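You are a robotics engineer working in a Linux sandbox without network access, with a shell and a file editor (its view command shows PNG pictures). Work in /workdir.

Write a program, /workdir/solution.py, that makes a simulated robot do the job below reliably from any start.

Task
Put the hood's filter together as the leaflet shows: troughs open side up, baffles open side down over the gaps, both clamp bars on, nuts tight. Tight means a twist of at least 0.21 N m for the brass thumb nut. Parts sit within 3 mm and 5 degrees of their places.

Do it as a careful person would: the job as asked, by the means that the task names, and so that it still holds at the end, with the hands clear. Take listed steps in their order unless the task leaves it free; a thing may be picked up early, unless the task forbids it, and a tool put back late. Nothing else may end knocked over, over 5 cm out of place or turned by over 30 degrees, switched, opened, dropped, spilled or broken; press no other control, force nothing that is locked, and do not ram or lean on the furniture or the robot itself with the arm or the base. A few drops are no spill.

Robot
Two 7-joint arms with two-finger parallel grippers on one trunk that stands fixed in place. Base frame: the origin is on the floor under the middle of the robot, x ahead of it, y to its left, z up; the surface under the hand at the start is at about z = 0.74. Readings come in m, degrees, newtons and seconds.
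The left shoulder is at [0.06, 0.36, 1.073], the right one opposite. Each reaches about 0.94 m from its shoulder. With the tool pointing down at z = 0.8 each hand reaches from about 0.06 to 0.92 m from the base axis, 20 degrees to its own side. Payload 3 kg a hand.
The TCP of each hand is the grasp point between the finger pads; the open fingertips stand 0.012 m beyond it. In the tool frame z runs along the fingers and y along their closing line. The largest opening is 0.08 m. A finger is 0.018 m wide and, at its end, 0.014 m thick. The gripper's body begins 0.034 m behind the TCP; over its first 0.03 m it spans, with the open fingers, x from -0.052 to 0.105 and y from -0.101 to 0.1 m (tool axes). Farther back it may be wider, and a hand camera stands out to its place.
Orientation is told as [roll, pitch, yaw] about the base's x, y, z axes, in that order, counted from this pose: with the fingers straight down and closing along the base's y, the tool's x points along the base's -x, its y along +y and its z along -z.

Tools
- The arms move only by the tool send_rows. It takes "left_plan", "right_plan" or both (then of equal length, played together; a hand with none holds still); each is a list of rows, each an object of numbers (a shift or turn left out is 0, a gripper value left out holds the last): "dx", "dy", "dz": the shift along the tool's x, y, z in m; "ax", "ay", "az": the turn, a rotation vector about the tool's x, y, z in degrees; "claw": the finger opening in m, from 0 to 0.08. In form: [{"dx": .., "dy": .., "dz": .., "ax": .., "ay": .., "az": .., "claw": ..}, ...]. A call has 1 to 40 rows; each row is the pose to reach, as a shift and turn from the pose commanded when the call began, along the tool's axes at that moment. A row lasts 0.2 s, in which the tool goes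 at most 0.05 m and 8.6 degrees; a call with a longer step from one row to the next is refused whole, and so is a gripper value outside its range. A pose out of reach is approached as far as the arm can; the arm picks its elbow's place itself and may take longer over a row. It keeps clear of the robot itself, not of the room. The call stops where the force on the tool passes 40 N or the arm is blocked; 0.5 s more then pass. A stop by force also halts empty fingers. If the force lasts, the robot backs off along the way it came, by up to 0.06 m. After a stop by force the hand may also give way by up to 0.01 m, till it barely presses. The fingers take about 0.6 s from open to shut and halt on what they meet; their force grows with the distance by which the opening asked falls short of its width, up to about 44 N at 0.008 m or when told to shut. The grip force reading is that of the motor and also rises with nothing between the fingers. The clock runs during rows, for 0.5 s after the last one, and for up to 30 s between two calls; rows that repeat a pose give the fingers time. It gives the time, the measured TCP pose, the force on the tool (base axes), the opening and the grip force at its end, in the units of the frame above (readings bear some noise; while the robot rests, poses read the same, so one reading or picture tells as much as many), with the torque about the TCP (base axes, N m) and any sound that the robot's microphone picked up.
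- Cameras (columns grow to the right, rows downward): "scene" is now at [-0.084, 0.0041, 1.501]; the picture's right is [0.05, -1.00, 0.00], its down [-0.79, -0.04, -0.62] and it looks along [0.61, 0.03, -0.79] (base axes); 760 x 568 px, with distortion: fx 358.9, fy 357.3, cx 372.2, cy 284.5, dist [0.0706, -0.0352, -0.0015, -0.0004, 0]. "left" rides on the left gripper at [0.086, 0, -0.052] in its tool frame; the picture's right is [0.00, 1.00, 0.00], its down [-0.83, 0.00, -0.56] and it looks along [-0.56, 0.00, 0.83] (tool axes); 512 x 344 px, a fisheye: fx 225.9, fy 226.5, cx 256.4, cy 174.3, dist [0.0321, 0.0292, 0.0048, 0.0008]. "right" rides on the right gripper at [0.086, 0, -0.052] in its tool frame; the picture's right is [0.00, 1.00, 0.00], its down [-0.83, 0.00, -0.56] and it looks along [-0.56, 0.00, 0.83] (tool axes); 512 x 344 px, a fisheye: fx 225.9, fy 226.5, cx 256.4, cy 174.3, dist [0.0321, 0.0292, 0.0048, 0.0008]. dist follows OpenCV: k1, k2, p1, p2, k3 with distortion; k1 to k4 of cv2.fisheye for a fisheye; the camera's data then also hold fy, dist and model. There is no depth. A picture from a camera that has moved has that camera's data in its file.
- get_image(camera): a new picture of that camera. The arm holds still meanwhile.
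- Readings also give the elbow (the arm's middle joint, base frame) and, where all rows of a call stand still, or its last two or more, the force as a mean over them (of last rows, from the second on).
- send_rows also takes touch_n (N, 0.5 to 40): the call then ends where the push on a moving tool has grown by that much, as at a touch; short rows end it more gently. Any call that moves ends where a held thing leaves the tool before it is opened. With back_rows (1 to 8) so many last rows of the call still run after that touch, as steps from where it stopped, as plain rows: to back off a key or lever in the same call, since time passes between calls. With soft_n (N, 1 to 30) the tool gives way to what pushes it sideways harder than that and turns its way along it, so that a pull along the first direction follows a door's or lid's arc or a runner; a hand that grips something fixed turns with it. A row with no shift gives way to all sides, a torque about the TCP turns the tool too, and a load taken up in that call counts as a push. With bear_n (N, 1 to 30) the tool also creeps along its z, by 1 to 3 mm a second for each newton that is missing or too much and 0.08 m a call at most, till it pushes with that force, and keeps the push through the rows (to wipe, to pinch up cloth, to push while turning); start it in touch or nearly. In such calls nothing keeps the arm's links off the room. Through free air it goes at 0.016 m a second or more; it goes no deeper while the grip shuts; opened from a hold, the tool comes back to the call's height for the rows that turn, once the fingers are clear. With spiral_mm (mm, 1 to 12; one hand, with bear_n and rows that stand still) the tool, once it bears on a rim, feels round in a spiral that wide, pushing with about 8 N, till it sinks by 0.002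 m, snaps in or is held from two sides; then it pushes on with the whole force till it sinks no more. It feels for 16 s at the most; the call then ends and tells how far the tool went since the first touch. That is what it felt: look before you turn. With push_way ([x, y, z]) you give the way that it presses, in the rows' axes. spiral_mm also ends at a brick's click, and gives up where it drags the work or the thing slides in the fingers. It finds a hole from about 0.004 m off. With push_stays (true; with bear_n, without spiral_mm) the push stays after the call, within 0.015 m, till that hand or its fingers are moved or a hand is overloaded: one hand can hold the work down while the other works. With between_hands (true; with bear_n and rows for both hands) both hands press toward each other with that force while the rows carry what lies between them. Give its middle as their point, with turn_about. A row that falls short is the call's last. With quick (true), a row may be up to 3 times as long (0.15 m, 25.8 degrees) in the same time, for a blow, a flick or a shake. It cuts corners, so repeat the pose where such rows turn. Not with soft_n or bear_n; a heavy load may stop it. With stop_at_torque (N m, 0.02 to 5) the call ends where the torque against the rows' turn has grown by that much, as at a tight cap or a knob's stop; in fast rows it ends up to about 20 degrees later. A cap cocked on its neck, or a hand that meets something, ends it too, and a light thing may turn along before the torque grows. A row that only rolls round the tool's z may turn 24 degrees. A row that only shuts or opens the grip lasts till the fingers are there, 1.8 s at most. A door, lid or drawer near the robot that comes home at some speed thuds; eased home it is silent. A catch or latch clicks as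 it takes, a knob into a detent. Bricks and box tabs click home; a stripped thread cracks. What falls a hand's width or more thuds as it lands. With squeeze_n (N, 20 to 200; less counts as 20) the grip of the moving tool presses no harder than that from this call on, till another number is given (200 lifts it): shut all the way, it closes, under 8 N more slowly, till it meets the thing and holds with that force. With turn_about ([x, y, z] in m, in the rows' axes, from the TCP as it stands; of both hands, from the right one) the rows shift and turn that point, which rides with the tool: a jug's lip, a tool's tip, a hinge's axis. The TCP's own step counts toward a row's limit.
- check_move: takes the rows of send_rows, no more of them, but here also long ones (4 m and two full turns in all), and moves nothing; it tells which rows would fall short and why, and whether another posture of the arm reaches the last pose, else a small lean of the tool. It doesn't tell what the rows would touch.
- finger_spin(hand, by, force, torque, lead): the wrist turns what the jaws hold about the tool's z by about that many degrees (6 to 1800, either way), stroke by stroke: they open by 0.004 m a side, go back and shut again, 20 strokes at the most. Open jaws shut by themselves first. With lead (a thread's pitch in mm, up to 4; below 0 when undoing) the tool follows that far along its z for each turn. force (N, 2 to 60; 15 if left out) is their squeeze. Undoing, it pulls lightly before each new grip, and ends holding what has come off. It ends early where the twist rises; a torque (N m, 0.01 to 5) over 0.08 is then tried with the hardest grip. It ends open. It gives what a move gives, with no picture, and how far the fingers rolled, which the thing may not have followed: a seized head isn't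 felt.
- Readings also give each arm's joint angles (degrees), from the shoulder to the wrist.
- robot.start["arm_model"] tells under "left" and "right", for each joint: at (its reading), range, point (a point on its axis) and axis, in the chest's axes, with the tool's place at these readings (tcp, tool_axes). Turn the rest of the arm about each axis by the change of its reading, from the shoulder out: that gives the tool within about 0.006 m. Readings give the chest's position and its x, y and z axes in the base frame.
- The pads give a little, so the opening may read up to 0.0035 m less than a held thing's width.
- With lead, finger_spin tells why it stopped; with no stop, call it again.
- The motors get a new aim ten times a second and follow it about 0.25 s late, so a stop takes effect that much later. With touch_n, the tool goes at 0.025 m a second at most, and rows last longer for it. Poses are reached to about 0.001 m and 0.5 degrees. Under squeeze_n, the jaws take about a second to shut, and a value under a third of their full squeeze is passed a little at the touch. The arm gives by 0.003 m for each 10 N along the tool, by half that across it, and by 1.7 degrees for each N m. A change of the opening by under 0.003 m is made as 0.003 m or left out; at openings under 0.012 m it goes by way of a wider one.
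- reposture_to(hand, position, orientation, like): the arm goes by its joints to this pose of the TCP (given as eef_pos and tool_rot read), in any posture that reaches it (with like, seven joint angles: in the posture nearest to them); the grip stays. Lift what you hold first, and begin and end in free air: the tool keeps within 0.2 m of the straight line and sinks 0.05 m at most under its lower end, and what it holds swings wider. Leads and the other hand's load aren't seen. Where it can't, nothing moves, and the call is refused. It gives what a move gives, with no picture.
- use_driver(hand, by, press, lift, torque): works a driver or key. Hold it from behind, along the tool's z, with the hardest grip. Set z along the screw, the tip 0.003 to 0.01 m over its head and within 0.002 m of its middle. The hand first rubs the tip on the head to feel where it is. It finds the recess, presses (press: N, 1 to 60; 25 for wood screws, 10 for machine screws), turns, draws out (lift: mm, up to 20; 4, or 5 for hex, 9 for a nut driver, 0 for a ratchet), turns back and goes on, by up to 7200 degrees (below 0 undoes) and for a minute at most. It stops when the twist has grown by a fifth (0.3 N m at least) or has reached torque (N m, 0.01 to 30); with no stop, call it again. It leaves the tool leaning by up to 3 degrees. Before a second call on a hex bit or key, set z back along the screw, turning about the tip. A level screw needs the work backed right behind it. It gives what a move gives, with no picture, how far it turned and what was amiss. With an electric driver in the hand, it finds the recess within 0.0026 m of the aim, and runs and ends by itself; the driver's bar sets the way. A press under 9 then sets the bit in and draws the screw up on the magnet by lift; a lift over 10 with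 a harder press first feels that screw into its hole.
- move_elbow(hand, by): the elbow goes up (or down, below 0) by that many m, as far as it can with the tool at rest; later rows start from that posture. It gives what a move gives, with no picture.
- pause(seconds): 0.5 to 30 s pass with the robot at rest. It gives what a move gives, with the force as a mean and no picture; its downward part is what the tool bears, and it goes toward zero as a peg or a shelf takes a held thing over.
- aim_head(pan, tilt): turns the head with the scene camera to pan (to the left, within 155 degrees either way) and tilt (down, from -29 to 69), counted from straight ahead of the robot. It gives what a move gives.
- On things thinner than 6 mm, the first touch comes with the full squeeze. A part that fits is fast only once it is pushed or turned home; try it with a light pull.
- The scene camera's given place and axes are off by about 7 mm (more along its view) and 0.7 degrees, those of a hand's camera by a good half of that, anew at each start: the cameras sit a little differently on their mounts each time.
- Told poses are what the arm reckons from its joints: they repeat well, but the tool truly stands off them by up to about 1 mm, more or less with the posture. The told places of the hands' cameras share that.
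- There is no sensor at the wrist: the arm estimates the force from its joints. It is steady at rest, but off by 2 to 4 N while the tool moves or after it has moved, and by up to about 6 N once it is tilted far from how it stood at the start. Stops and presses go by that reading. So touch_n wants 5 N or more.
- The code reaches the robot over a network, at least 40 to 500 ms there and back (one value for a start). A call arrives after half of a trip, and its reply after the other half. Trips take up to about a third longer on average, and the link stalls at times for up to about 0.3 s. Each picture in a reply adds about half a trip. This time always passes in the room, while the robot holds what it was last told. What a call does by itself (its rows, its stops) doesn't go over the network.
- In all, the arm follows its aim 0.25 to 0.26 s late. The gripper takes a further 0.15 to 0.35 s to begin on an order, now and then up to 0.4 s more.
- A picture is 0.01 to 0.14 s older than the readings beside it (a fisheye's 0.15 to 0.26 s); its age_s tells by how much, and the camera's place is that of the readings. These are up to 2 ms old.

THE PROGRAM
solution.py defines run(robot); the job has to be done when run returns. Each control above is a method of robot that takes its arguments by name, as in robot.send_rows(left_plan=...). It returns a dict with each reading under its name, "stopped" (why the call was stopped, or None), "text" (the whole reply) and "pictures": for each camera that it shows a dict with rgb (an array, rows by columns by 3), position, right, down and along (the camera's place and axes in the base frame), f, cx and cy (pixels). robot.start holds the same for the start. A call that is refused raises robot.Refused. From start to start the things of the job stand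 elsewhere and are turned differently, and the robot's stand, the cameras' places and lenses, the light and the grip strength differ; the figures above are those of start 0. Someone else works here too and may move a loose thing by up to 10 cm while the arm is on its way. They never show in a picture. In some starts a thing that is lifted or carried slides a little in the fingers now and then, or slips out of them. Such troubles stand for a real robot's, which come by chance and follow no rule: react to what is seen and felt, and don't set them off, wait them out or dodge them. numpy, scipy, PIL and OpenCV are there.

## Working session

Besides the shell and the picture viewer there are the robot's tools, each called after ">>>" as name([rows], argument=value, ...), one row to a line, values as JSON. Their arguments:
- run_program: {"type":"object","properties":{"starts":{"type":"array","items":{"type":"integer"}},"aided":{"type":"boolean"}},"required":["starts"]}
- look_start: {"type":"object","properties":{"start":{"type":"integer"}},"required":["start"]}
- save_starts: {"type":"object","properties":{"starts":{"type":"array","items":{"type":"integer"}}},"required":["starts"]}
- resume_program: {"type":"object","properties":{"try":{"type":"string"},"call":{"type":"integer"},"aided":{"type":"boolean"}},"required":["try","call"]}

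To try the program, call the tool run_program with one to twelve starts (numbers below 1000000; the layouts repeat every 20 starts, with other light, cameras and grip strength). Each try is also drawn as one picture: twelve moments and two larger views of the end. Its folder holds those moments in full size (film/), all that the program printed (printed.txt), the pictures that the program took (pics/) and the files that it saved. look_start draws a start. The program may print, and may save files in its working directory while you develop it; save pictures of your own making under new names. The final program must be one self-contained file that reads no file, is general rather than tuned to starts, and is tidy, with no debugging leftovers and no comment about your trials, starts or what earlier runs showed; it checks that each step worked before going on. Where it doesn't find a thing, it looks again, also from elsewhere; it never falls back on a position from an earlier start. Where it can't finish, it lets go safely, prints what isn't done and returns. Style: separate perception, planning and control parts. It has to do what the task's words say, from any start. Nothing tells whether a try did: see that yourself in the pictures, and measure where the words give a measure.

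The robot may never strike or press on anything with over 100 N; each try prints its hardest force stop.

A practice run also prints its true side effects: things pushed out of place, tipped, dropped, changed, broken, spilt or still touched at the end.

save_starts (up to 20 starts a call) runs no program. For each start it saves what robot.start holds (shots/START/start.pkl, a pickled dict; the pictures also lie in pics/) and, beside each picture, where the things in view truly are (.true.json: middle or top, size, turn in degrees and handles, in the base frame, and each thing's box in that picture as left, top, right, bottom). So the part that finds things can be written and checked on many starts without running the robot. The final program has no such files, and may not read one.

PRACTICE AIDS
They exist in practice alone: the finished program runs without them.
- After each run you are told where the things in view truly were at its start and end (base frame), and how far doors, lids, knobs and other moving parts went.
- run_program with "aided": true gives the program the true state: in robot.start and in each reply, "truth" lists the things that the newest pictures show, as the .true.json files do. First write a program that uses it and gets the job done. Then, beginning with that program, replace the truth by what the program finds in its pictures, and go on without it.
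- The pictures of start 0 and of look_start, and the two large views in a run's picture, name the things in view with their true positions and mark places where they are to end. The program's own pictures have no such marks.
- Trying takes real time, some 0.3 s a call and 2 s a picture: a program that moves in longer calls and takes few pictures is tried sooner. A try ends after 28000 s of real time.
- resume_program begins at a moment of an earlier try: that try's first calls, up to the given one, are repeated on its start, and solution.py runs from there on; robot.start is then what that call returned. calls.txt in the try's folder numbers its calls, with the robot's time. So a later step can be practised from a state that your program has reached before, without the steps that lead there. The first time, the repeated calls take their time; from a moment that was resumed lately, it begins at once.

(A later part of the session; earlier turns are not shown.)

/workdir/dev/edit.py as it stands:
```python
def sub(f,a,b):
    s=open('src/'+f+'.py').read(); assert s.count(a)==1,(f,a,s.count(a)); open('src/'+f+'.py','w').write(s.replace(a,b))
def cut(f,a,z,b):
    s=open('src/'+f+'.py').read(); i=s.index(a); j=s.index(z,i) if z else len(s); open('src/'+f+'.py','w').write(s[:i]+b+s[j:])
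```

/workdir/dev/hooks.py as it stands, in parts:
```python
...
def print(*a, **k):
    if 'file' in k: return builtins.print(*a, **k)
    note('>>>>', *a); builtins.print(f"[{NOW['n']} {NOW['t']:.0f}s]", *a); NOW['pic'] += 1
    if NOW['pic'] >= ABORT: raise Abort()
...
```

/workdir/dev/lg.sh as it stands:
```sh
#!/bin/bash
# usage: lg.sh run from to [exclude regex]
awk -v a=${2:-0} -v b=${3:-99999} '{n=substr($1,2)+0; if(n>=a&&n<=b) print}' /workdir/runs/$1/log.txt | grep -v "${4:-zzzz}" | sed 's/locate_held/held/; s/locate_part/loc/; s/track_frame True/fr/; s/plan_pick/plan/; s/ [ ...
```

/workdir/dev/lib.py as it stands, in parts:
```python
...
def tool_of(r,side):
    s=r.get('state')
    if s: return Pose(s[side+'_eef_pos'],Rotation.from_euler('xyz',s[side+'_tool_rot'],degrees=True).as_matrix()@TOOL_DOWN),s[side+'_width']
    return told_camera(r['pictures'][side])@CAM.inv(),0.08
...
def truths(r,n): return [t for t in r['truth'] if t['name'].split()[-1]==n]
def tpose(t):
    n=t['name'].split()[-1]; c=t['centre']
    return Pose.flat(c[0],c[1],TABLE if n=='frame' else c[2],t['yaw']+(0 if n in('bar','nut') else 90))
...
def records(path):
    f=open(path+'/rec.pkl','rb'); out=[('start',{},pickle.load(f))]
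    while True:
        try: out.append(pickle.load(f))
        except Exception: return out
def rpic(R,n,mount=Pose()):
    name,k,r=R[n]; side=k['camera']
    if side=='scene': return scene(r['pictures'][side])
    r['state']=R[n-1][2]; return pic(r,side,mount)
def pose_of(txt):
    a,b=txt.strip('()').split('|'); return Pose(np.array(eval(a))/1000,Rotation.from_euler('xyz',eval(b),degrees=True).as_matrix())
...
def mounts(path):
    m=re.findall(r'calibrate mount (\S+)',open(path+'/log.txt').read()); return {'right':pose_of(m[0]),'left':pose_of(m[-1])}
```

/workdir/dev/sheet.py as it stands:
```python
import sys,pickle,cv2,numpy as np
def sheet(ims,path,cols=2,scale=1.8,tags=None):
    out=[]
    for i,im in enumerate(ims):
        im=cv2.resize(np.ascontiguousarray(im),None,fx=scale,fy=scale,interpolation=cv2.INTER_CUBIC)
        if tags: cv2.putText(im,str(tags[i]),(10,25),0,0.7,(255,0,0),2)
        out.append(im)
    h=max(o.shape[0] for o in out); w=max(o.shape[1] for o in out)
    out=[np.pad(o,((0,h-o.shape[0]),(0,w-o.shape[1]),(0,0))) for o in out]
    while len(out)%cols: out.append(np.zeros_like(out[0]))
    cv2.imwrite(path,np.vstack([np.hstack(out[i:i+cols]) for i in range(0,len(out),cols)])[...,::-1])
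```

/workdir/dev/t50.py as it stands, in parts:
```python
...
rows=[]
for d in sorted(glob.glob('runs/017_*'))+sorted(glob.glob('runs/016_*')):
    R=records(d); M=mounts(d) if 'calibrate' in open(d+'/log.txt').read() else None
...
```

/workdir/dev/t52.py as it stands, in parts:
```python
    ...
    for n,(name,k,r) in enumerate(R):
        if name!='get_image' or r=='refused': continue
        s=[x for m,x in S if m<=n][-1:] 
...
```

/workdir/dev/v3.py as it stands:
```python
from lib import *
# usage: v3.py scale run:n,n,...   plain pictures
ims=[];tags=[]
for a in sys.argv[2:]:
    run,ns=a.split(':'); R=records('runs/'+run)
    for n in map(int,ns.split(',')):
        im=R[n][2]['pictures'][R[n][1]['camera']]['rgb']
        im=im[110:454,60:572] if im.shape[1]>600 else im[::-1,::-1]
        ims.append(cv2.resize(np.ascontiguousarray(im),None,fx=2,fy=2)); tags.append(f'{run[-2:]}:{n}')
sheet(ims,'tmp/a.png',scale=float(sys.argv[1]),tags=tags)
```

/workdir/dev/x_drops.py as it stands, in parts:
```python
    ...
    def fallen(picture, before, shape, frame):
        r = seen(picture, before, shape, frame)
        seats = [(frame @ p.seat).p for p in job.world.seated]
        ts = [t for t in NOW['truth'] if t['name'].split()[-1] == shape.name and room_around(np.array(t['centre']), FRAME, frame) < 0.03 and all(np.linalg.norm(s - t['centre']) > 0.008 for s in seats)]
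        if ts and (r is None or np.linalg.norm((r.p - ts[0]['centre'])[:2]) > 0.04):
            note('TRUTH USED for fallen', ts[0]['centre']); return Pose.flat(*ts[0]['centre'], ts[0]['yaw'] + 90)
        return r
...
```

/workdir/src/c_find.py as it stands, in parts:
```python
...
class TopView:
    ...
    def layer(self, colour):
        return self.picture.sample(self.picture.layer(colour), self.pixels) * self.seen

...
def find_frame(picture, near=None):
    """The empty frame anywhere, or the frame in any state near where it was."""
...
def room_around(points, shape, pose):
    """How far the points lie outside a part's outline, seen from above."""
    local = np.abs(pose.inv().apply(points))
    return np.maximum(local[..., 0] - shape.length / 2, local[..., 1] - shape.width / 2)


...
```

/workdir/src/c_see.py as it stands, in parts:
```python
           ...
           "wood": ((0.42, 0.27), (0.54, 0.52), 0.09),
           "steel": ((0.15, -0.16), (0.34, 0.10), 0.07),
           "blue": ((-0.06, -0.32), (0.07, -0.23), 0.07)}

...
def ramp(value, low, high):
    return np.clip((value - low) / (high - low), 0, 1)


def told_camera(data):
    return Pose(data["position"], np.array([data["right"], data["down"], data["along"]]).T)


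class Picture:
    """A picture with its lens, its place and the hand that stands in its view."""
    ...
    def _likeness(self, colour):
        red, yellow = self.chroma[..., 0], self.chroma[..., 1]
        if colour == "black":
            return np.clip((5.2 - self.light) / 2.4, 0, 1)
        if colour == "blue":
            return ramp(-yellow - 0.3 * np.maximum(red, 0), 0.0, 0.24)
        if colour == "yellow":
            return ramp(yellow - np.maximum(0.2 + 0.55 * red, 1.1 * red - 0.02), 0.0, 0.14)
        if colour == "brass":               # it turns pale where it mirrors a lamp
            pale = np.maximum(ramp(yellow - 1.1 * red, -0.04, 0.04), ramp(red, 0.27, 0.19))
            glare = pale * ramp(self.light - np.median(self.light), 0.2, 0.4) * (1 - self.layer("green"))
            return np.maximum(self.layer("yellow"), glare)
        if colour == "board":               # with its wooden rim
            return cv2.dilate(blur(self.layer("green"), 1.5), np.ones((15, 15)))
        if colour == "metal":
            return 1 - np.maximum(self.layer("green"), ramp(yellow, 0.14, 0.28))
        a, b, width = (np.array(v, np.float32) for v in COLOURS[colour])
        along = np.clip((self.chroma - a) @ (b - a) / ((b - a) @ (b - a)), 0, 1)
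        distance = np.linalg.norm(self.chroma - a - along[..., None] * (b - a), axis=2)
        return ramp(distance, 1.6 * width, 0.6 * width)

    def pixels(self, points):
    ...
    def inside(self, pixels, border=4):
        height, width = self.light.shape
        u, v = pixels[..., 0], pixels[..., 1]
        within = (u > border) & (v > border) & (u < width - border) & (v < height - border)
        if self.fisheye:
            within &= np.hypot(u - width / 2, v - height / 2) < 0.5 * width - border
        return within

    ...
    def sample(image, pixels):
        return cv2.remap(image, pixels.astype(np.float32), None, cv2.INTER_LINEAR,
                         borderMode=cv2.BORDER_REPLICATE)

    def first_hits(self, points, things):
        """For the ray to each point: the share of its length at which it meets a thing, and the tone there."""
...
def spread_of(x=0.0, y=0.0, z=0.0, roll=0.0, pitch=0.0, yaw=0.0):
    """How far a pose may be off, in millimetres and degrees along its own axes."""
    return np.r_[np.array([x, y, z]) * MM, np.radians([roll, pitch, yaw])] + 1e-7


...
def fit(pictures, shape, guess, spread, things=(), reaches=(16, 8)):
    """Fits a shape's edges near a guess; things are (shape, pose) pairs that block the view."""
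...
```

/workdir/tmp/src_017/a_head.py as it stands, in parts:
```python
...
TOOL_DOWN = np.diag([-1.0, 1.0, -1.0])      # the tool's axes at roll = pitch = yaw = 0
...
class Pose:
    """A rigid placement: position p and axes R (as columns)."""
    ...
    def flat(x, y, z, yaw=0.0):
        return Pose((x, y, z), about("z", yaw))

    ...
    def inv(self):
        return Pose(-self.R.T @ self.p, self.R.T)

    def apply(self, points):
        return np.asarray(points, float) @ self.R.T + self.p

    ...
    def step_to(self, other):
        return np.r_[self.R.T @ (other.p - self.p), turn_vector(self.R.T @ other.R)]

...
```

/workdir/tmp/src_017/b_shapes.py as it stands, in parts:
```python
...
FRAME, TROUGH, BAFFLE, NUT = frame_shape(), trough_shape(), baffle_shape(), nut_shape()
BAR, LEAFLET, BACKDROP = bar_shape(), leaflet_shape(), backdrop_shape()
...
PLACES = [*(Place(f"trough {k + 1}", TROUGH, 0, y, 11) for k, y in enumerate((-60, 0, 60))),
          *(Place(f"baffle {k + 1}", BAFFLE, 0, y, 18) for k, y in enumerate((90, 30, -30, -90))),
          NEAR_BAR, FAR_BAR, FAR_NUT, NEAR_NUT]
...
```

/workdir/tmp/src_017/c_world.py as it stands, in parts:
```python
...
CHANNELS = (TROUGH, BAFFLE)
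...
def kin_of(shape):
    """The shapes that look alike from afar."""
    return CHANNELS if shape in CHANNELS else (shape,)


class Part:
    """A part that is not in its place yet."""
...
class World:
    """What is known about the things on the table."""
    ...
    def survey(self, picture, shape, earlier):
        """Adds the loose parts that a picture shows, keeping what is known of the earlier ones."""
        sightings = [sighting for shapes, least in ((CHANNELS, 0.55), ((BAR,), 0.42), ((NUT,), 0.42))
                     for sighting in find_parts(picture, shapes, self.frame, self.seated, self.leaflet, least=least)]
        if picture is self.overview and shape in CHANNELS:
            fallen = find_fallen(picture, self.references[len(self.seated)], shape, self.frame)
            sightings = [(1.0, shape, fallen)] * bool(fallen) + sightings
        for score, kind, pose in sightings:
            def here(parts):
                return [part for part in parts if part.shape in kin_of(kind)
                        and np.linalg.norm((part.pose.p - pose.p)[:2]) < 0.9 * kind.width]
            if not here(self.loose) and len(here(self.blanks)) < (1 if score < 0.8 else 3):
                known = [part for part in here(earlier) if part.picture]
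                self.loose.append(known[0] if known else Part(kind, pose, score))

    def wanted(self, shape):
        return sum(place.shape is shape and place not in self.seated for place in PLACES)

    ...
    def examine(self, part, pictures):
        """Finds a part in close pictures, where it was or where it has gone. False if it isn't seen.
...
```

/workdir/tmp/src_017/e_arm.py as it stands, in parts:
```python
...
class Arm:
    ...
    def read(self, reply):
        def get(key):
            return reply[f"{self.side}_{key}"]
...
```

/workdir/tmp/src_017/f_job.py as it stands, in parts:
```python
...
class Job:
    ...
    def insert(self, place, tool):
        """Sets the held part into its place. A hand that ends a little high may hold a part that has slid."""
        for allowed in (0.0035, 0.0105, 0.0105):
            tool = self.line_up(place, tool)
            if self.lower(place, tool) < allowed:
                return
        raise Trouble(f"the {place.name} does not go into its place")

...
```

View /workdir/tmp/a.png

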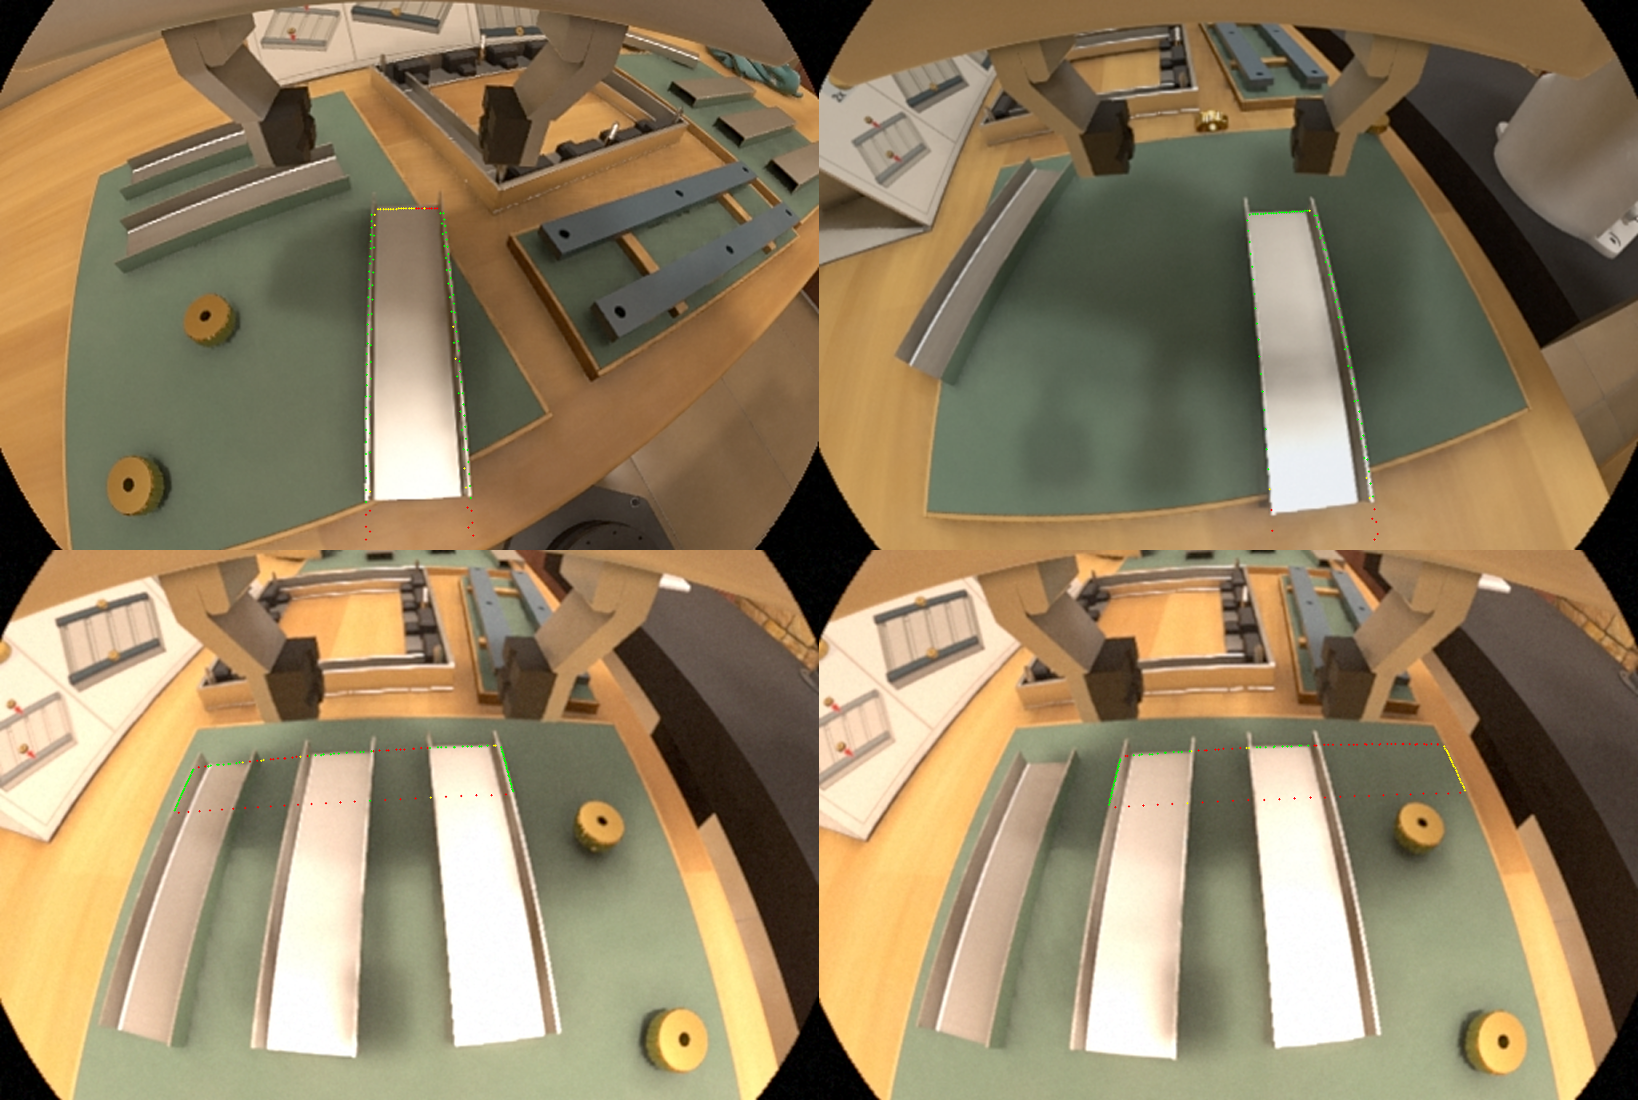

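```bash
cd /workdir; cat > dev/t53.py <<'P'
from lib import *
rows=[]
for d in sorted(glob.glob('runs/017_*'))+sorted(glob.glob('runs/016_*')):
    R=records(d); M=mounts(d)
    for n,(name,k,r) in enumerate(R):
        if name!='get_image' or r=='refused' or n>420: continue
        p=None
        for kind,zt,h in (('trough',-.006,.07),('baffle',.008,.085),('bar',.004,.1)):
            for t in truths(r,kind):
                if t['tilt']>3 or t['centre'][2]>.766 or t['centre'][2]<.7585: continue
                p=p or rpic(R,n,M.get(k['camera'],Pose()))
                if k['camera']=='scene' and kind=='trough': continue
                pts=tpose(t).apply([[x,0,zt] for x in (-h,-h/2,h/2,h)]); px=p.pixels(pts)
                ok=p.inside(px)&~np.isfinite(p.first_hits(pts,[])[0])
                if k['camera']!='scene' and np.linalg.norm(t['centre']-p.tool.p)>.16: continue
                g=lambda im: p.sample(im,px[None])[0][ok]
                for a,c,l in zip(g(p.layer('steel' if kind!='bar' else 'blue')),g(p.chroma),g(p.light)-np.median(p.light)): rows.append((('trough','baffle','bar').index(kind),k['camera']=='scene',a,*c,l))
rows=np.array(rows,float); np.save('tmp/cols.npy',rows)
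im=np.full((800,1500,3),255,np.uint8)
for k,sc,a,r,y,l in rows:
    o=0 if k<2 else 750; col=(0,0,255) if a<.5 else (0,150,0) if not sc else (255,0,0)
    cv2.circle(im,(int(o+300+r*700),int(200-y*400)),1,col,-1); cv2.circle(im,(int(o+300+y*500),int(620-l*120)),1,col,-1)
for o in (0,750):
    cv2.line(im,(o+300,0),(o+300,800),(0,0,0)); cv2.line(im,(o,200),(o+700,200),(0,0,0)); cv2.line(im,(o,620),(o+700,620),(0,0,0))
cv2.imwrite('tmp/a.png',im)
for k in range(3):
    for sc in (0,1):
        v=rows[(rows[:,0]==k)&(rows[:,1]==sc)]
        if len(v): print(k,sc,len(v),'bad',(v[:,2]<.5).mean().round(3),'light',np.percentile(v[:,5],[1,50,90,99,100]).round(2))
P
python dev/t53.py
```

```text
0 0 1548 bad 0.105 light [-0.32  0.45  0.84  1.08  1.14]
1 0 1172 bad 0.028 light [-0.33  0.55  0.89  1.15  1.27]
1 1 2944 bad 0.177 light [-0.4   0.18  0.39  0.52  0.57]
2 0 978 bad 0.017 light [-0.78 -0.06  0.31  0.65  0.81]
2 1 2460 bad 0.22 light [-0.64 -0.1   0.02  0.13  0.23]
```

View /workdir/tmp/a.png

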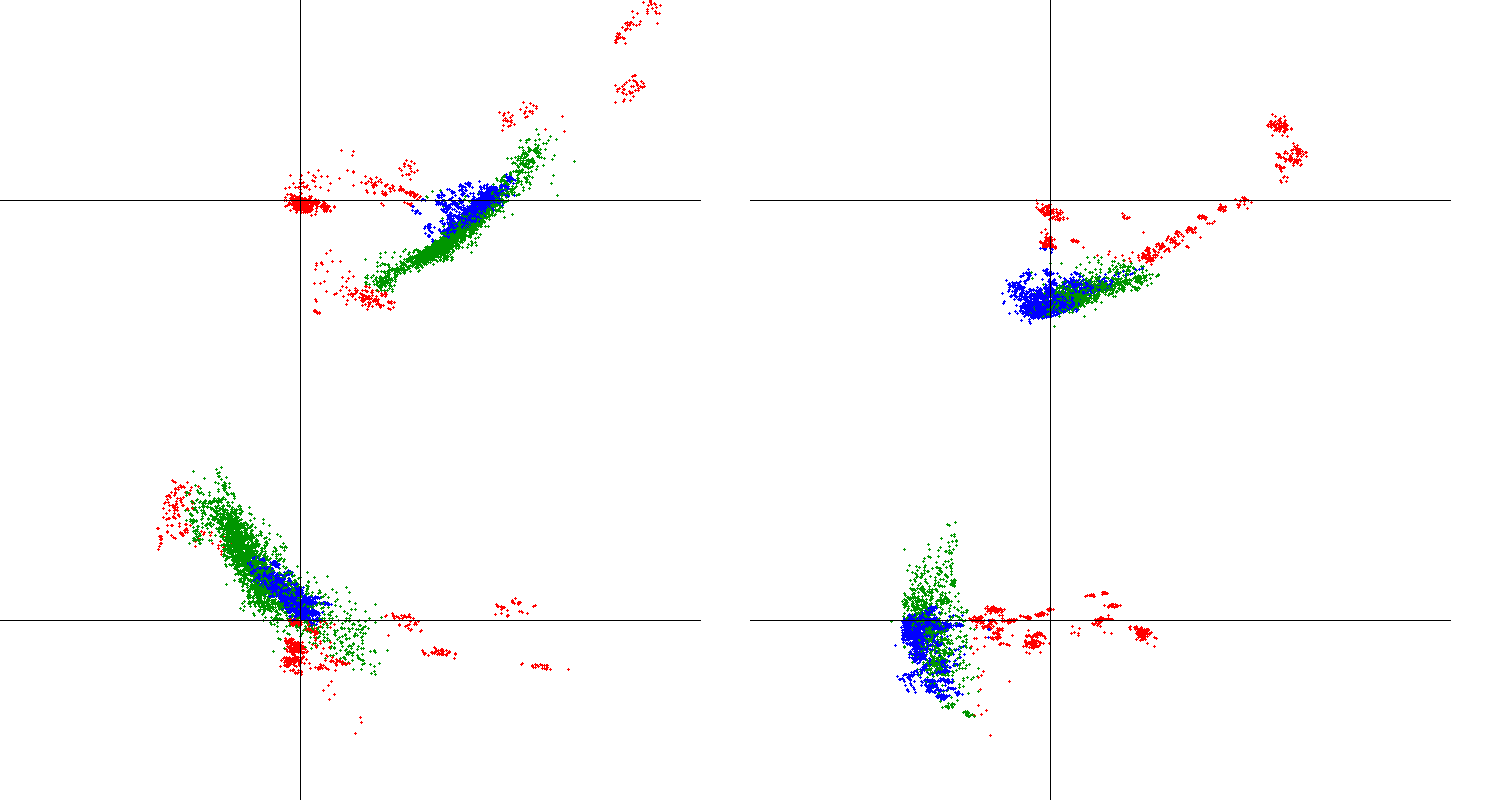

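```bash
cd /workdir; python - <<'P'
import sys; sys.path.insert(0,'dev')
from edit import *
sub('c_see','''        if colour == "brass":               # it turns pale where it mirrors a lamp
            pale = np.maximum(ramp(yellow - 1.1 * red, -0.04, 0.04), ramp(red, 0.27, 0.19))
            glare = pale * ramp(self.light - np.median(self.light), 0.2, 0.4) * (1 - self.layer("green"))
            return np.maximum(self.layer("yellow"), glare)
''','''        if colour == "bright":
            return ramp(self.light - np.median(self.light), 0.2, 0.45) * (1 - self.layer("green"))
        if colour == "brass":               # metal turns pale where it mirrors a lamp
            pale = np.maximum(ramp(yellow - 1.1 * red, -0.04, 0.04), ramp(red, 0.27, 0.19))
            return np.maximum(self.layer("yellow"), pale * self.layer("bright"))
        if colour == "steel":
            return np.maximum(self.layer("grey"), ramp(yellow, -0.06, -0.14) * self.layer("bright") ** 2)
''')
sub('c_see','''           "steel": ((0.15, -0.16), (0.34, 0.10), 0.07),
           "blue": ((-0.06, -0.32), (0.07, -0.23), 0.07)}''','''           "grey": ((0.15, -0.16), (0.34, 0.10), 0.07)}''')
sub('c_world','''            sightings = [(1.0, shape, fallen)] * bool(fallen) + sightings
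''','''            if fallen and all(room_around(fallen.p, kind, pose) > 0 for _, kind, pose in sightings):
                sightings.append((1.0, shape, fallen))
''')
P
cat > dev/t54.py <<'P'
from lib import *
# first close look at each loose part, replayed
SH={'trough':TROUGH,'baffle':BAFFLE,'bar':BAR,'nut':NUT}; by={p.name:p for p in PLACES}; rng=np.random.default_rng(0); E=[]
for d in sys.argv[1:]:
    d='runs/'+d; R=records(d); L=open(d+'/log.txt').read(); M=mounts(d)
    S=[(int(l.split()[0]),eval(l.split(' ',1)[1])) for l in open(d+'/states.txt')]
    for m in re.finditer(r'\[(\d+) \d+s\] survey .*\n.*plan_pick (\w+) (\w+) (\(\S+\))',L):
        n0=int(m[1]); n=next((i for i in range(n0+1,len(R)) if R[i][0]=='get_image'),None)
        if n is None or R[n][1]['camera']=='scene': continue
        s=[x for k,x in S if k<=n][-1]; W=World(); W.frame=Pose(*s['frame']); W.seated=[by[x] for x in s['seated']]; W.leaflet=Pose(*s['leaflet'])
        tool=pose_of(m[4]); sh=SH[m[3]]
        if os.environ.get('K') and sh.name not in os.environ['K']: continue
        t=min([t for k in kin_of(sh) for t in truths(R[n][2],k.name)],key=lambda t:np.linalg.norm(t['centre']-tool.p),default=None)
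        if t is None or np.linalg.norm(t['centre']-tool.p)>.15: continue
        part=Part(sh,Pose.flat(*tool.p[:2],.759,tool.yaw),.5); W.loose=[part]
        ok=W.examine(part,[rpic(R,n,M[R[n][1]['camera']])]); e=(part.pose.p-t['centre'])*1000
        good=ok and part.shape.name==t['name'].split()[-1]
        if good: E.append(e)
        if not good or np.abs(e).max()>4 or sh in CHANNELS and len([k for k in CHANNELS if W.wanted(k)])>1 and part.evidence<.12: print(d[5:],n,t['name'].split()[-1],t['tilt'],'->',ok,part.shape.name,e.round(1),f'ev {part.evidence:.2f}',flush=True)
print(len(E),np.std(E,axis=0).round(2))
P
time (python dev/t54.py 017_start{0,3,4,9,10,13} > tmp/p1.txt & python dev/t54.py 017_start{7,14,16,17,18,19} > tmp/p2.txt; wait); cat tmp/p1.txt tmp/p2.txt | cut -c1-130 | head -50
```

```text
017_start0 237 baffle 0 -> True baffle [-1.1  0.9 -4.9] ev 0.00
017_start3 129 baffle 0 -> True baffle [-0.8  2.1 -4.1] ev 0.00
017_start3 226 baffle 0 -> True baffle [-0.6 -0.4 -4.1] ev 0.00
017_start3 324 nut 90 -> True nut [-0.9 -2.4  4.6] ev 0.00
017_start3 347 nut 90 -> True nut [-0.9 -6.8  0.5] ev 0.00
017_start4 231 baffle 0 -> True baffle [-0.8 -0.4 -4.6] ev 0.00
017_start4 281 baffle 0 -> True baffle [-0.1 -0.1 -4.6] ev 0.00
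017_start4 363 bar 0 -> True bar [2.  2.9 4.6] ev 0.00
017_start9 372 bar 0 -> True bar [1.9 1.9 5. ] ev 0.00
017_start9 536 nut 0 -> True nut [ 0.6 -4.1 -5.9] ev 0.00
017_start9 551 nut 0 -> True nut [ 1.2 -3.8 -6.2] ev 0.00
017_start9 566 nut 0 -> True nut [ 2.4 -3.5 -6.7] ev 0.00
017_start13 159 baffle 0 -> True baffle [ 0.5  0.5 -4.6] ev 0.00
017_start13 245 baffle 18 -> False baffle [-36.  140.2   5. ] ev 0.02
017_start13 405 nut 0 -> True nut [-2.2 -1.2 -8.7] ev 0.00
86 [0.84 1.3  2.34]
017_start7 208 baffle 0 -> True baffle [-0.2  0.1 -4.1] ev 0.00
017_start14 244 baffle 0 -> True baffle [-0.5 -0.7 -4.2] ev 0.00
017_start14 382 nut 90 -> True nut [ 3.2 -3.9 -8.3] ev 0.00
017_start16 175 baffle 0 -> True baffle [-0.6  0.3 -4.2] ev 0.00
017_start16 409 bar 0 -> True bar [  2.1 -27.   10.1] ev 0.00
017_start16 423 bar 0 -> True bar [ 4.  12.5 15.1] ev 0.00
017_start16 437 bar 0 -> True bar [  1.1 -41.6   8.6] ev 0.00
017_start16 451 bar 0 -> True bar [ 2.7  0.9 13.2] ev 0.00
017_start18 483 nut 0 -> True nut [ 2.2 -3.7 -6.5] ev 0.00
017_start19 142 baffle 0 -> True baffle [-0.6  0.1 -4.1] ev 0.00
92 [0.84 5.35 3.29]
real	2m31.049s
user	4m54.131s
sys	0m1.414s
```

```bash
cd /workdir; W=175 dev/lg.sh 017_start16 322 420 '\] fr \|TQ\|take_over\|held'; W=175 dev/lg.sh 017_start13 225 262 '\] fr \|TQ\|take_over\|held\|grip'; W=175 dev/lg.sh 017_start4 0 30 'zzz'
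```

```text
[322] loc bar n2 (484.0,20.6,764.0|.0,.0,87.6) sup .76|.69|.87/144 err -.0,-.4,.0 /.6 T0,764
[322] plan right bar (484.0,20.6,773.0|.0,.0,87.6) cost 0/3 lean None to (557.5,27.6,777.7|-.2,.2,93.7)
[323] FORCED FREE [np.float64(.045), np.float64(.033)] (484.0,20.6,764.0|.0,.0,87.6)  err -.0,-.4,.0 /.6 T0,764
[325] grip .0 -> .0 at (484.0,20.3,805.9|.0,-.1,87.3)
[327] after (499.2,21.7,780.1|-.1,-.2,87.3) None
[329] FREED  err -15.0,-2.4,.0 /-1.4 T0,764
[329] >>>> Trying again: forced free.
[330] ==== near bar
[333] survey bar0.87(.43,.02) bar0.80(.50,.02)
[333] plan right bar (427.5,22.5,772.0|.0,.0,87.0) cost 0/20 lean None to (557.5,27.6,777.7|-.2,.2,93.7)
[336] loc bar n1 (428.1,23.6,764.0|.0,.0,87.6) sup .82|.82|.92/144 err .1,-.4,.0 /.6 T0,764
[336] plan right bar (428.1,23.6,773.0|.0,.0,87.6) cost 0/3 lean None to (557.5,27.6,777.7|-.2,.2,93.7)
[339] loc bar n2 (428.0,23.9,764.0|.0,.0,87.6) sup .73|.66|.89/149 err -.0,-.1,.0 /.6 T0,764
[339] plan right bar (428.0,23.9,773.0|.0,.0,87.6) cost 0/3 lean None to (557.5,27.6,777.7|-.2,.2,93.7)
[343] grip .0 -> .0228 at (428.5,24.0,772.2|-.3,.0,87.7)
[349] fr n1 (651.3,32.8,740.0|-.1,.0,3.6) sup .72|.72|.69/124 err .3,-.2,.0 /-.4 T0,761
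[352] fr n2 (651.4,32.8,740.1|-.1,.0,3.6) sup .66|.55|.60/82 err .4,-.2,.1 /-.4 T0,761
[355] lower near bar 1.3 rest (-.5,-.5,-1.2,.3,-.0,.1) w .0228 F [-2.1, .9, -.7]
[356] grip .034 -> .0337 at (558.2,27.7,778.8|-.6,-.1,93.6)
[358] grip .013 -> .0127 at (557.6,27.5,838.5|-.6,-.1,93.6)
[361] feel_top near bar True excess .7
[361] ==== far bar
[364] fr n1 (651.5,33.3,740.4|-.0,.2,3.6) sup .71|.71|.67/325 err .5,.3,.4 /-.4 T0,761
[367] fr n2 (651.7,33.2,740.7|-.2,.4,3.6) sup .69|.69|.68/263 err .7,.2,.7 /-.4 T0,761
[370] grip .0 -> .0227 at (557.8,27.6,780.9|-.2,.1,93.5)
[372] grip .034 -> .0337 at (534.6,27.5,780.9|-.4,.0,93.4)
[375] fr n1 (628.5,32.1,740.9|-.0,.1,3.6) sup .67|.67|.66/253 err -.5,-.9,.9 /.6 T0,761
[378] survey bar0.83(.50,.02)
[378] plan left bar (497.5,22.5,772.0|.0,.0,-90.0) cost 33/-45 lean None to (722.4,38.0,779.7|-.1,-.0,-86.4)
[381] loc bar n1 (499.7,24.6,767.3|1.2,.8,-91.1) sup .85|.85|.86/140 err .7,2.6,3.3 /-.1 T0,764
[381] plan left bar (499.5,24.5,776.3|1.2,.8,-91.1) cost 33/-64 lean None to (722.4,38.0,779.7|-.1,-.0,-86.4)
[384] loc bar n2 (498.7,22.1,763.4|-.7,-.3,-90.9) sup .79|.77|.86/150 err -.3,.1,-.6 /.1 T0,764
[384] plan left bar (498.8,22.2,772.4|-.7,-.3,-90.9) cost 33/-64 lean None to (722.4,38.0,779.7|-.1,-.0,-86.4)
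[388] >>>> Trying again: the fingers do not get down beside the bar.
[389] ==== far bar
[392] survey bar1.00(.50,.02)
[392] plan left bar (499.1,40.2,772.3|-.7,-.3,-90.9) cost 38/-45 lean None to (721.2,56.0,779.7|-.1,-.0,-86.4)
[395] loc bar n1 (498.6,22.6,764.4|-3.0,-.0,-90.9) sup .87|.87|.87/167 err -.4,.6,.4 /.1 T0,764
[395] plan left bar (499.4,40.6,773.4|-3.0,-.0,-90.9) cost 38/-57 lean None to (721.2,56.0,779.7|-.1,-.0,-86.4)
[398] loc bar n2 (498.4,22.3,764.1|-3.0,-.1,-90.9) sup .82|.80|.87/169 err -.6,.3,.1 /.1 T0,764
[398] plan left bar (499.1,40.3,773.0|-3.0,-.1,-90.9) cost 38/-57 lean None to (721.2,56.0,779.7|-.1,-.0,-86.4)
[402] >>>> Trying again: the fingers do not get down beside the bar.
[403] ==== far bar
[406] survey bar1.00(.50,.02)
[406] plan right bar (498.3,-13.7,773.1|3.0,.1,89.1) cost 42/-38 lean None to (724.6,2.1,779.7|.1,.0,93.6)
[409] loc bar n1 (498.7,22.0,764.7|-1.4,.0,-90.9) sup .81|.81|.79/172 err -.3,.0,.7 /.1 T0,764
[409] plan right bar (498.4,-14.0,773.6|1.4,-.0,89.1) cost 42/-49 lean None to (724.6,2.1,779.7|.1,.0,93.6)
[412] loc bar n2 (498.5,22.2,764.5|-1.4,.0,-90.8) sup .75|.72|.79/181 err -.5,.2,.5 /.2 T0,764
[412] plan right bar (498.2,-13.8,773.5|1.4,-.0,89.2) cost 42/-49 lean None to (724.6,2.1,779.7|.1,.0,93.6)
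[416] >>>> Trying again: the fingers do not get down beside the bar.
[417] ==== far bar
[420] survey bar1.00(.50,.02)
[420] plan left bar (499.3,58.2,773.5|-1.4,.0,-90.8) cost 42/-38 lean None to (720.1,74.0,779.7|-.1,-.0,-86.4)
[225] survey baf1.00(.30,-.28) baf0.61(.56,-.31)
[225] plan right baffle (562.5,-325.7,766.5|.0,.0,90.0) cost 0/32 lean None to (477.6,11.6,765.2|.1,-.1,-7.1)
[228] loc baffle n1 (580.0,-314.2,754.6|-16.0,-.1,-85.0) sup .68|.68|.79/138 err -.0,-.2,.6 /.0 T18,754
[228] plan right baffle (584.0,-329.7,763.7|16.0,.1,95.0) cost 4/9 lean None to (477.6,11.6,767.2|.1,-.1,-7.1)
[231] loc baffle n2 (580.2,-314.0,751.1|-14.4,1.9,-85.1) sup .65|.66|.77/158 err .2,.0,-2.9 /.1 T18,754
[231] plan right baffle (584.8,-329.8,762.9|14.4,-1.9,94.9) cost 11/16 lean None to (477.6,11.6,770.5|.1,-.1,-7.1)
[238] move fell short (-.2,.1,-.5,-.2,-.0,.0) {} q [2.0, 26.0, 1.0, 121.0, 2.0, 48.0, -94.0]
[239] >>>> Trying again: the baffle slipped out of the fingers.
[239] ==== baffle 3
[242] find_fallen (542.0,-158.0,766.0|.0,.0,-90.0) err -36.0,156.0,12.0 /-8.0 T18,754
[242] survey baf1.00(.54,-.16) baf1.00(.30,-.28) baf0.61(.56,-.31)
[242] plan right baffle (542.0,-173.8,773.5|.0,.0,90.0) cost 0/15 lean None to (477.6,11.6,765.2|.1,-.1,-7.1)
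[245] loc baffle n1 (559.0,-173.6,755.8|-14.5,1.3,-81.7) sup .36|.36|.44/135 err -19.0,140.4,1.8 /.5 T18,754
[248] loc baffle n1 (567.5,-247.2,763.0|-15.1,1.3,-81.6) sup .49|.49|.49/113 err -10.5,66.8,9.0 /.5 T18,754
[248] plan right baffle (571.7,-262.7,769.8|15.1,-1.3,98.4) cost 0/5 lean None to (477.6,11.6,765.2|.1,-.1,-7.1)
[251] loc baffle n2 (569.0,-245.1,756.3|-9.9,4.2,-81.6) sup .38|.35|.43/150 err -9.0,68.9,2.3 /.8 T18,754
[251] loc baffle n1 (580.7,-260.1,772.2|-7.2,-.8,-81.4) sup .33|.33|.85/154 err 2.7,53.9,18.2 /.5 T18,754
[251] loc baffle n2 (569.2,-245.0,755.4|-9.3,4.6,-81.8) sup .38|.36|.42/150 err -8.8,69.0,1.4 /.5 T18,754
[251] loc baffle n1 (583.3,-272.3,774.3|-7.2,1.7,-82.5) sup .34|.34|.85/145 err 5.3,41.7,20.3 /-.4 T18,754
[251] loc baffle n2 (787.3,-130.4,755.3|-20.1,.9,46.2) sup .22|.27|.37/106 err 209.3,183.6,1.3 /38.4 T18,754
[251] loc baffle n1 (789.9,-126.4,755.0|-24.2,.3,46.2) sup .34|.34|.54/73 err 211.9,187.6,1.0 /38.3 T18,754
[251] >>>> Trying again: the hand does not get over the baffle.
[251] ==== baffle 3
[254] survey baf1.00(.30,-.28) baf0.61(.56,-.31)
[254] plan right baffle (561.6,-325.7,766.5|.0,.0,96.0) cost 0/32 lean None to (477.6,11.6,765.2|.1,-.1,-7.1)
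[257] loc baffle n1 (578.7,-313.6,754.8|-15.8,-.2,-81.9) sup .69|.69|.78/138 err .7,.4,.8 /.1 T18,754
[257] plan right baffle (583.3,-328.8,763.7|15.8,.2,98.1) cost 3/8 lean None to (477.6,11.6,766.8|.1,-.1,-7.1)
[260] loc baffle n2 (578.7,-313.5,754.2|-14.6,.2,-81.9) sup .64|.61|.79/158 err .7,.5,.2 /.2 T18,754
[260] plan right baffle (583.2,-328.8,762.9|14.6,-.2,98.1) cost 3/8 lean None to (477.6,11.6,766.8|.1,-.1,-7.1)
[0] layout 4 .3
[13] calibrate mount (2.5,.9,-8.2|.1,.2,-.1) frame (640.2,-20.0,740.0|.0,.0,.1) worst 1.2 sup [.8, .83, .85] err .2,.0,-.0 /.1 T0,761
[19] >>>> Trying again: the frame is not where it was seen.
```

```bash
cd /workdir; python dev/v3.py 0.7 017_start16:382,409 017_start13:242,245 017_start4:16,19 2>&1 | tail -3; python - <<'P'
import sys; sys.path.insert(0,'dev')
from lib import *
for d,a,b in (('017_start16',375,415),('017_start13',238,256),('017_start4',1,30)):
    R=records('runs/'+d); print(d,[(n,R[n][1]['camera'][0]) for n in range(a,b) if R[n][0]=='get_image'])
P
```

```text
    im=R[n][2]['pictures'][R[n][1]['camera']]['rgb']
                           ~~~~~~~^^^^^^^^^^
KeyError: 'camera'
017_start16 [(375, 'r'), (378, 's'), (381, 'l'), (384, 'l'), (392, 's'), (395, 'l'), (398, 'l'), (406, 's'), (409, 'r'), (412, 'r')]
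017_start13 [(242, 's'), (245, 'r'), (248, 'r'), (251, 'r'), (254, 's')]
017_start4 [(4, 's'), (7, 'r'), (10, 'r'), (13, 'r'), (19, 'l'), (23, 's'), (26, 'r'), (29, 'r')]
```

```bash
cd /workdir; python dev/v3.py 0.7 017_start16:381,409 017_start13:242,245 017_start4:13,19; W=175 dev/lg.sh 017_start4 19 45 'zzz' | head -5
```

```text
[19] >>>> Trying again: the frame is not where it was seen.
[32] calibrate mount (2.6,.9,-8.2|.1,.2,-.1) frame (640.0,-19.9,740.0|.0,.0,.1) worst .9 sup [.8, .83, .85] err .0,.1,-.0 /.1 T0,761
[44] calibrate mount (-.1,-5.3,-3.9|-.2,.3,.1) frame (641.3,-19.3,740.0|.0,.0,.0) worst .9 sup [.83, .88, .85] err 1.3,.7,-.0 /.0 T0,761
[44] ==== trough 1
```

View /workdir/tmp/a.png

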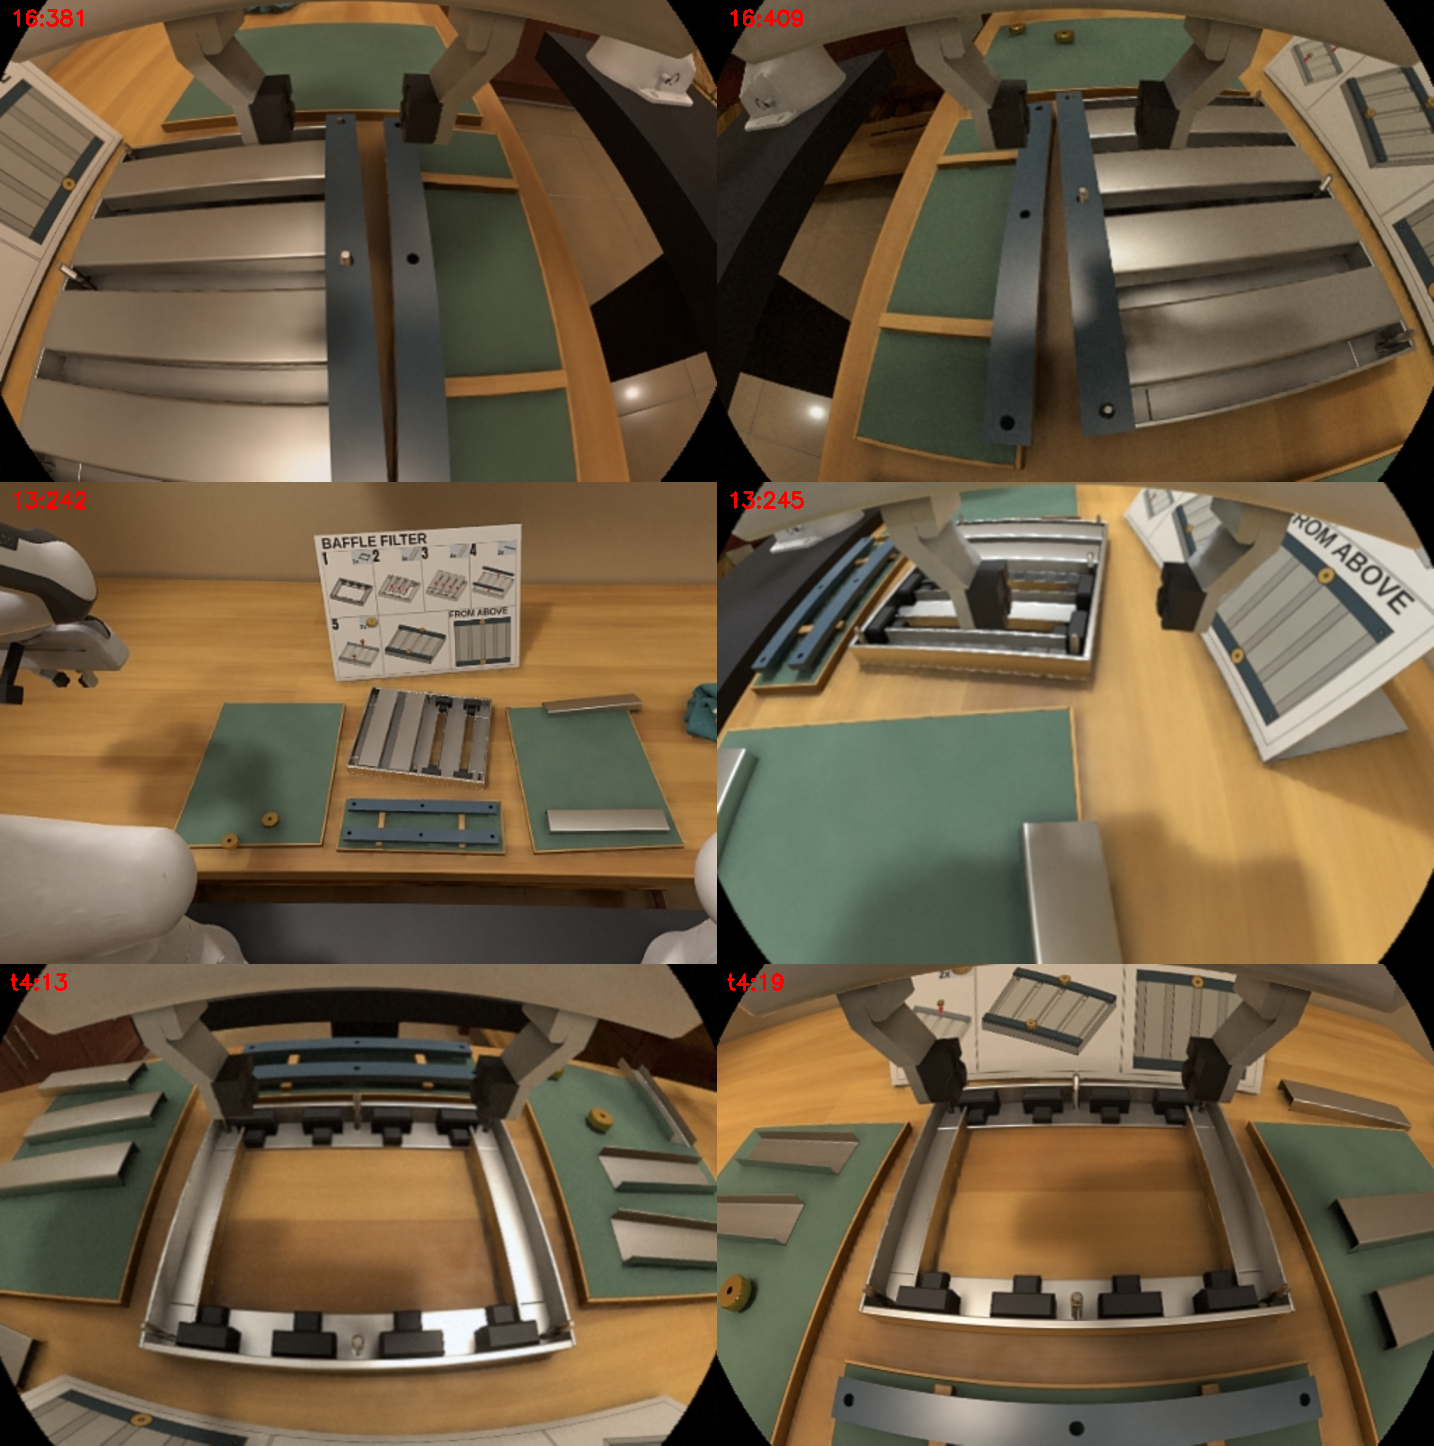

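```bash
cd /workdir; cat > dev/t55.py <<'P'
from lib import *
for d in sys.argv[1:]:
    R=records('runs/'+d); st=R[0][2]; T=tpose(truths(st,'frame')[0]); o=d
    for n in [i for i in range(5,48) if R[i][0]=='get_image' and R[i][1]['camera']!='scene'][:6]:
        side=R[n][1]['camera']; R[n][2]['state']=R[n-1][2]; tool,w=tool_of(R[n][2],side)
        if np.linalg.norm((tool.p-T.p)[:2])>.1: continue
        t0=Pose(st[side+'_eef_pos'],Rotation.from_euler('xyz',st[side+'_tool_rot'],degrees=True).as_matrix()@TOOL_DOWN)
        p=Picture(R[n][2]['pictures'][side],tool@t0.inv()@told_camera(st['pictures'][side]),tool,w)
        g=find_frame(p,T); f=fit([p],FRAME,g or T,spread_of(6,6,6,.6,.6,2)); f2=fit([p],FRAME,T,spread_of(6,6,6,.6,.6,2))
        s=T.step_to(g) if g else np.zeros(6)
        if f.support<.6 or f2.support<.6 or np.abs(s[:2]).max()>.012: o+=f'\n   {n} guess {s[0]*1000:.0f},{s[1]*1000:.0f},{s[5]*57.3:.0f} sup {f.support:.2f} from truth {f2.support:.2f}'
    print(o)
P
python dev/t55.py $(ls runs | grep '01[67]_')
```

```text
016_start0
016_start1
016_start10
016_start12
016_start14
016_start16
016_start17
016_start3
016_start5
016_start6
   18 guess 12,-1,0 sup 0.85 from truth 0.85
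016_start7
016_start8
017_start0
017_start10
017_start13
017_start14
017_start16
017_start17
017_start18
   10 guess -7,13,0 sup 0.85 from truth 0.85
017_start19
017_start3
017_start4
017_start7
017_start9
```

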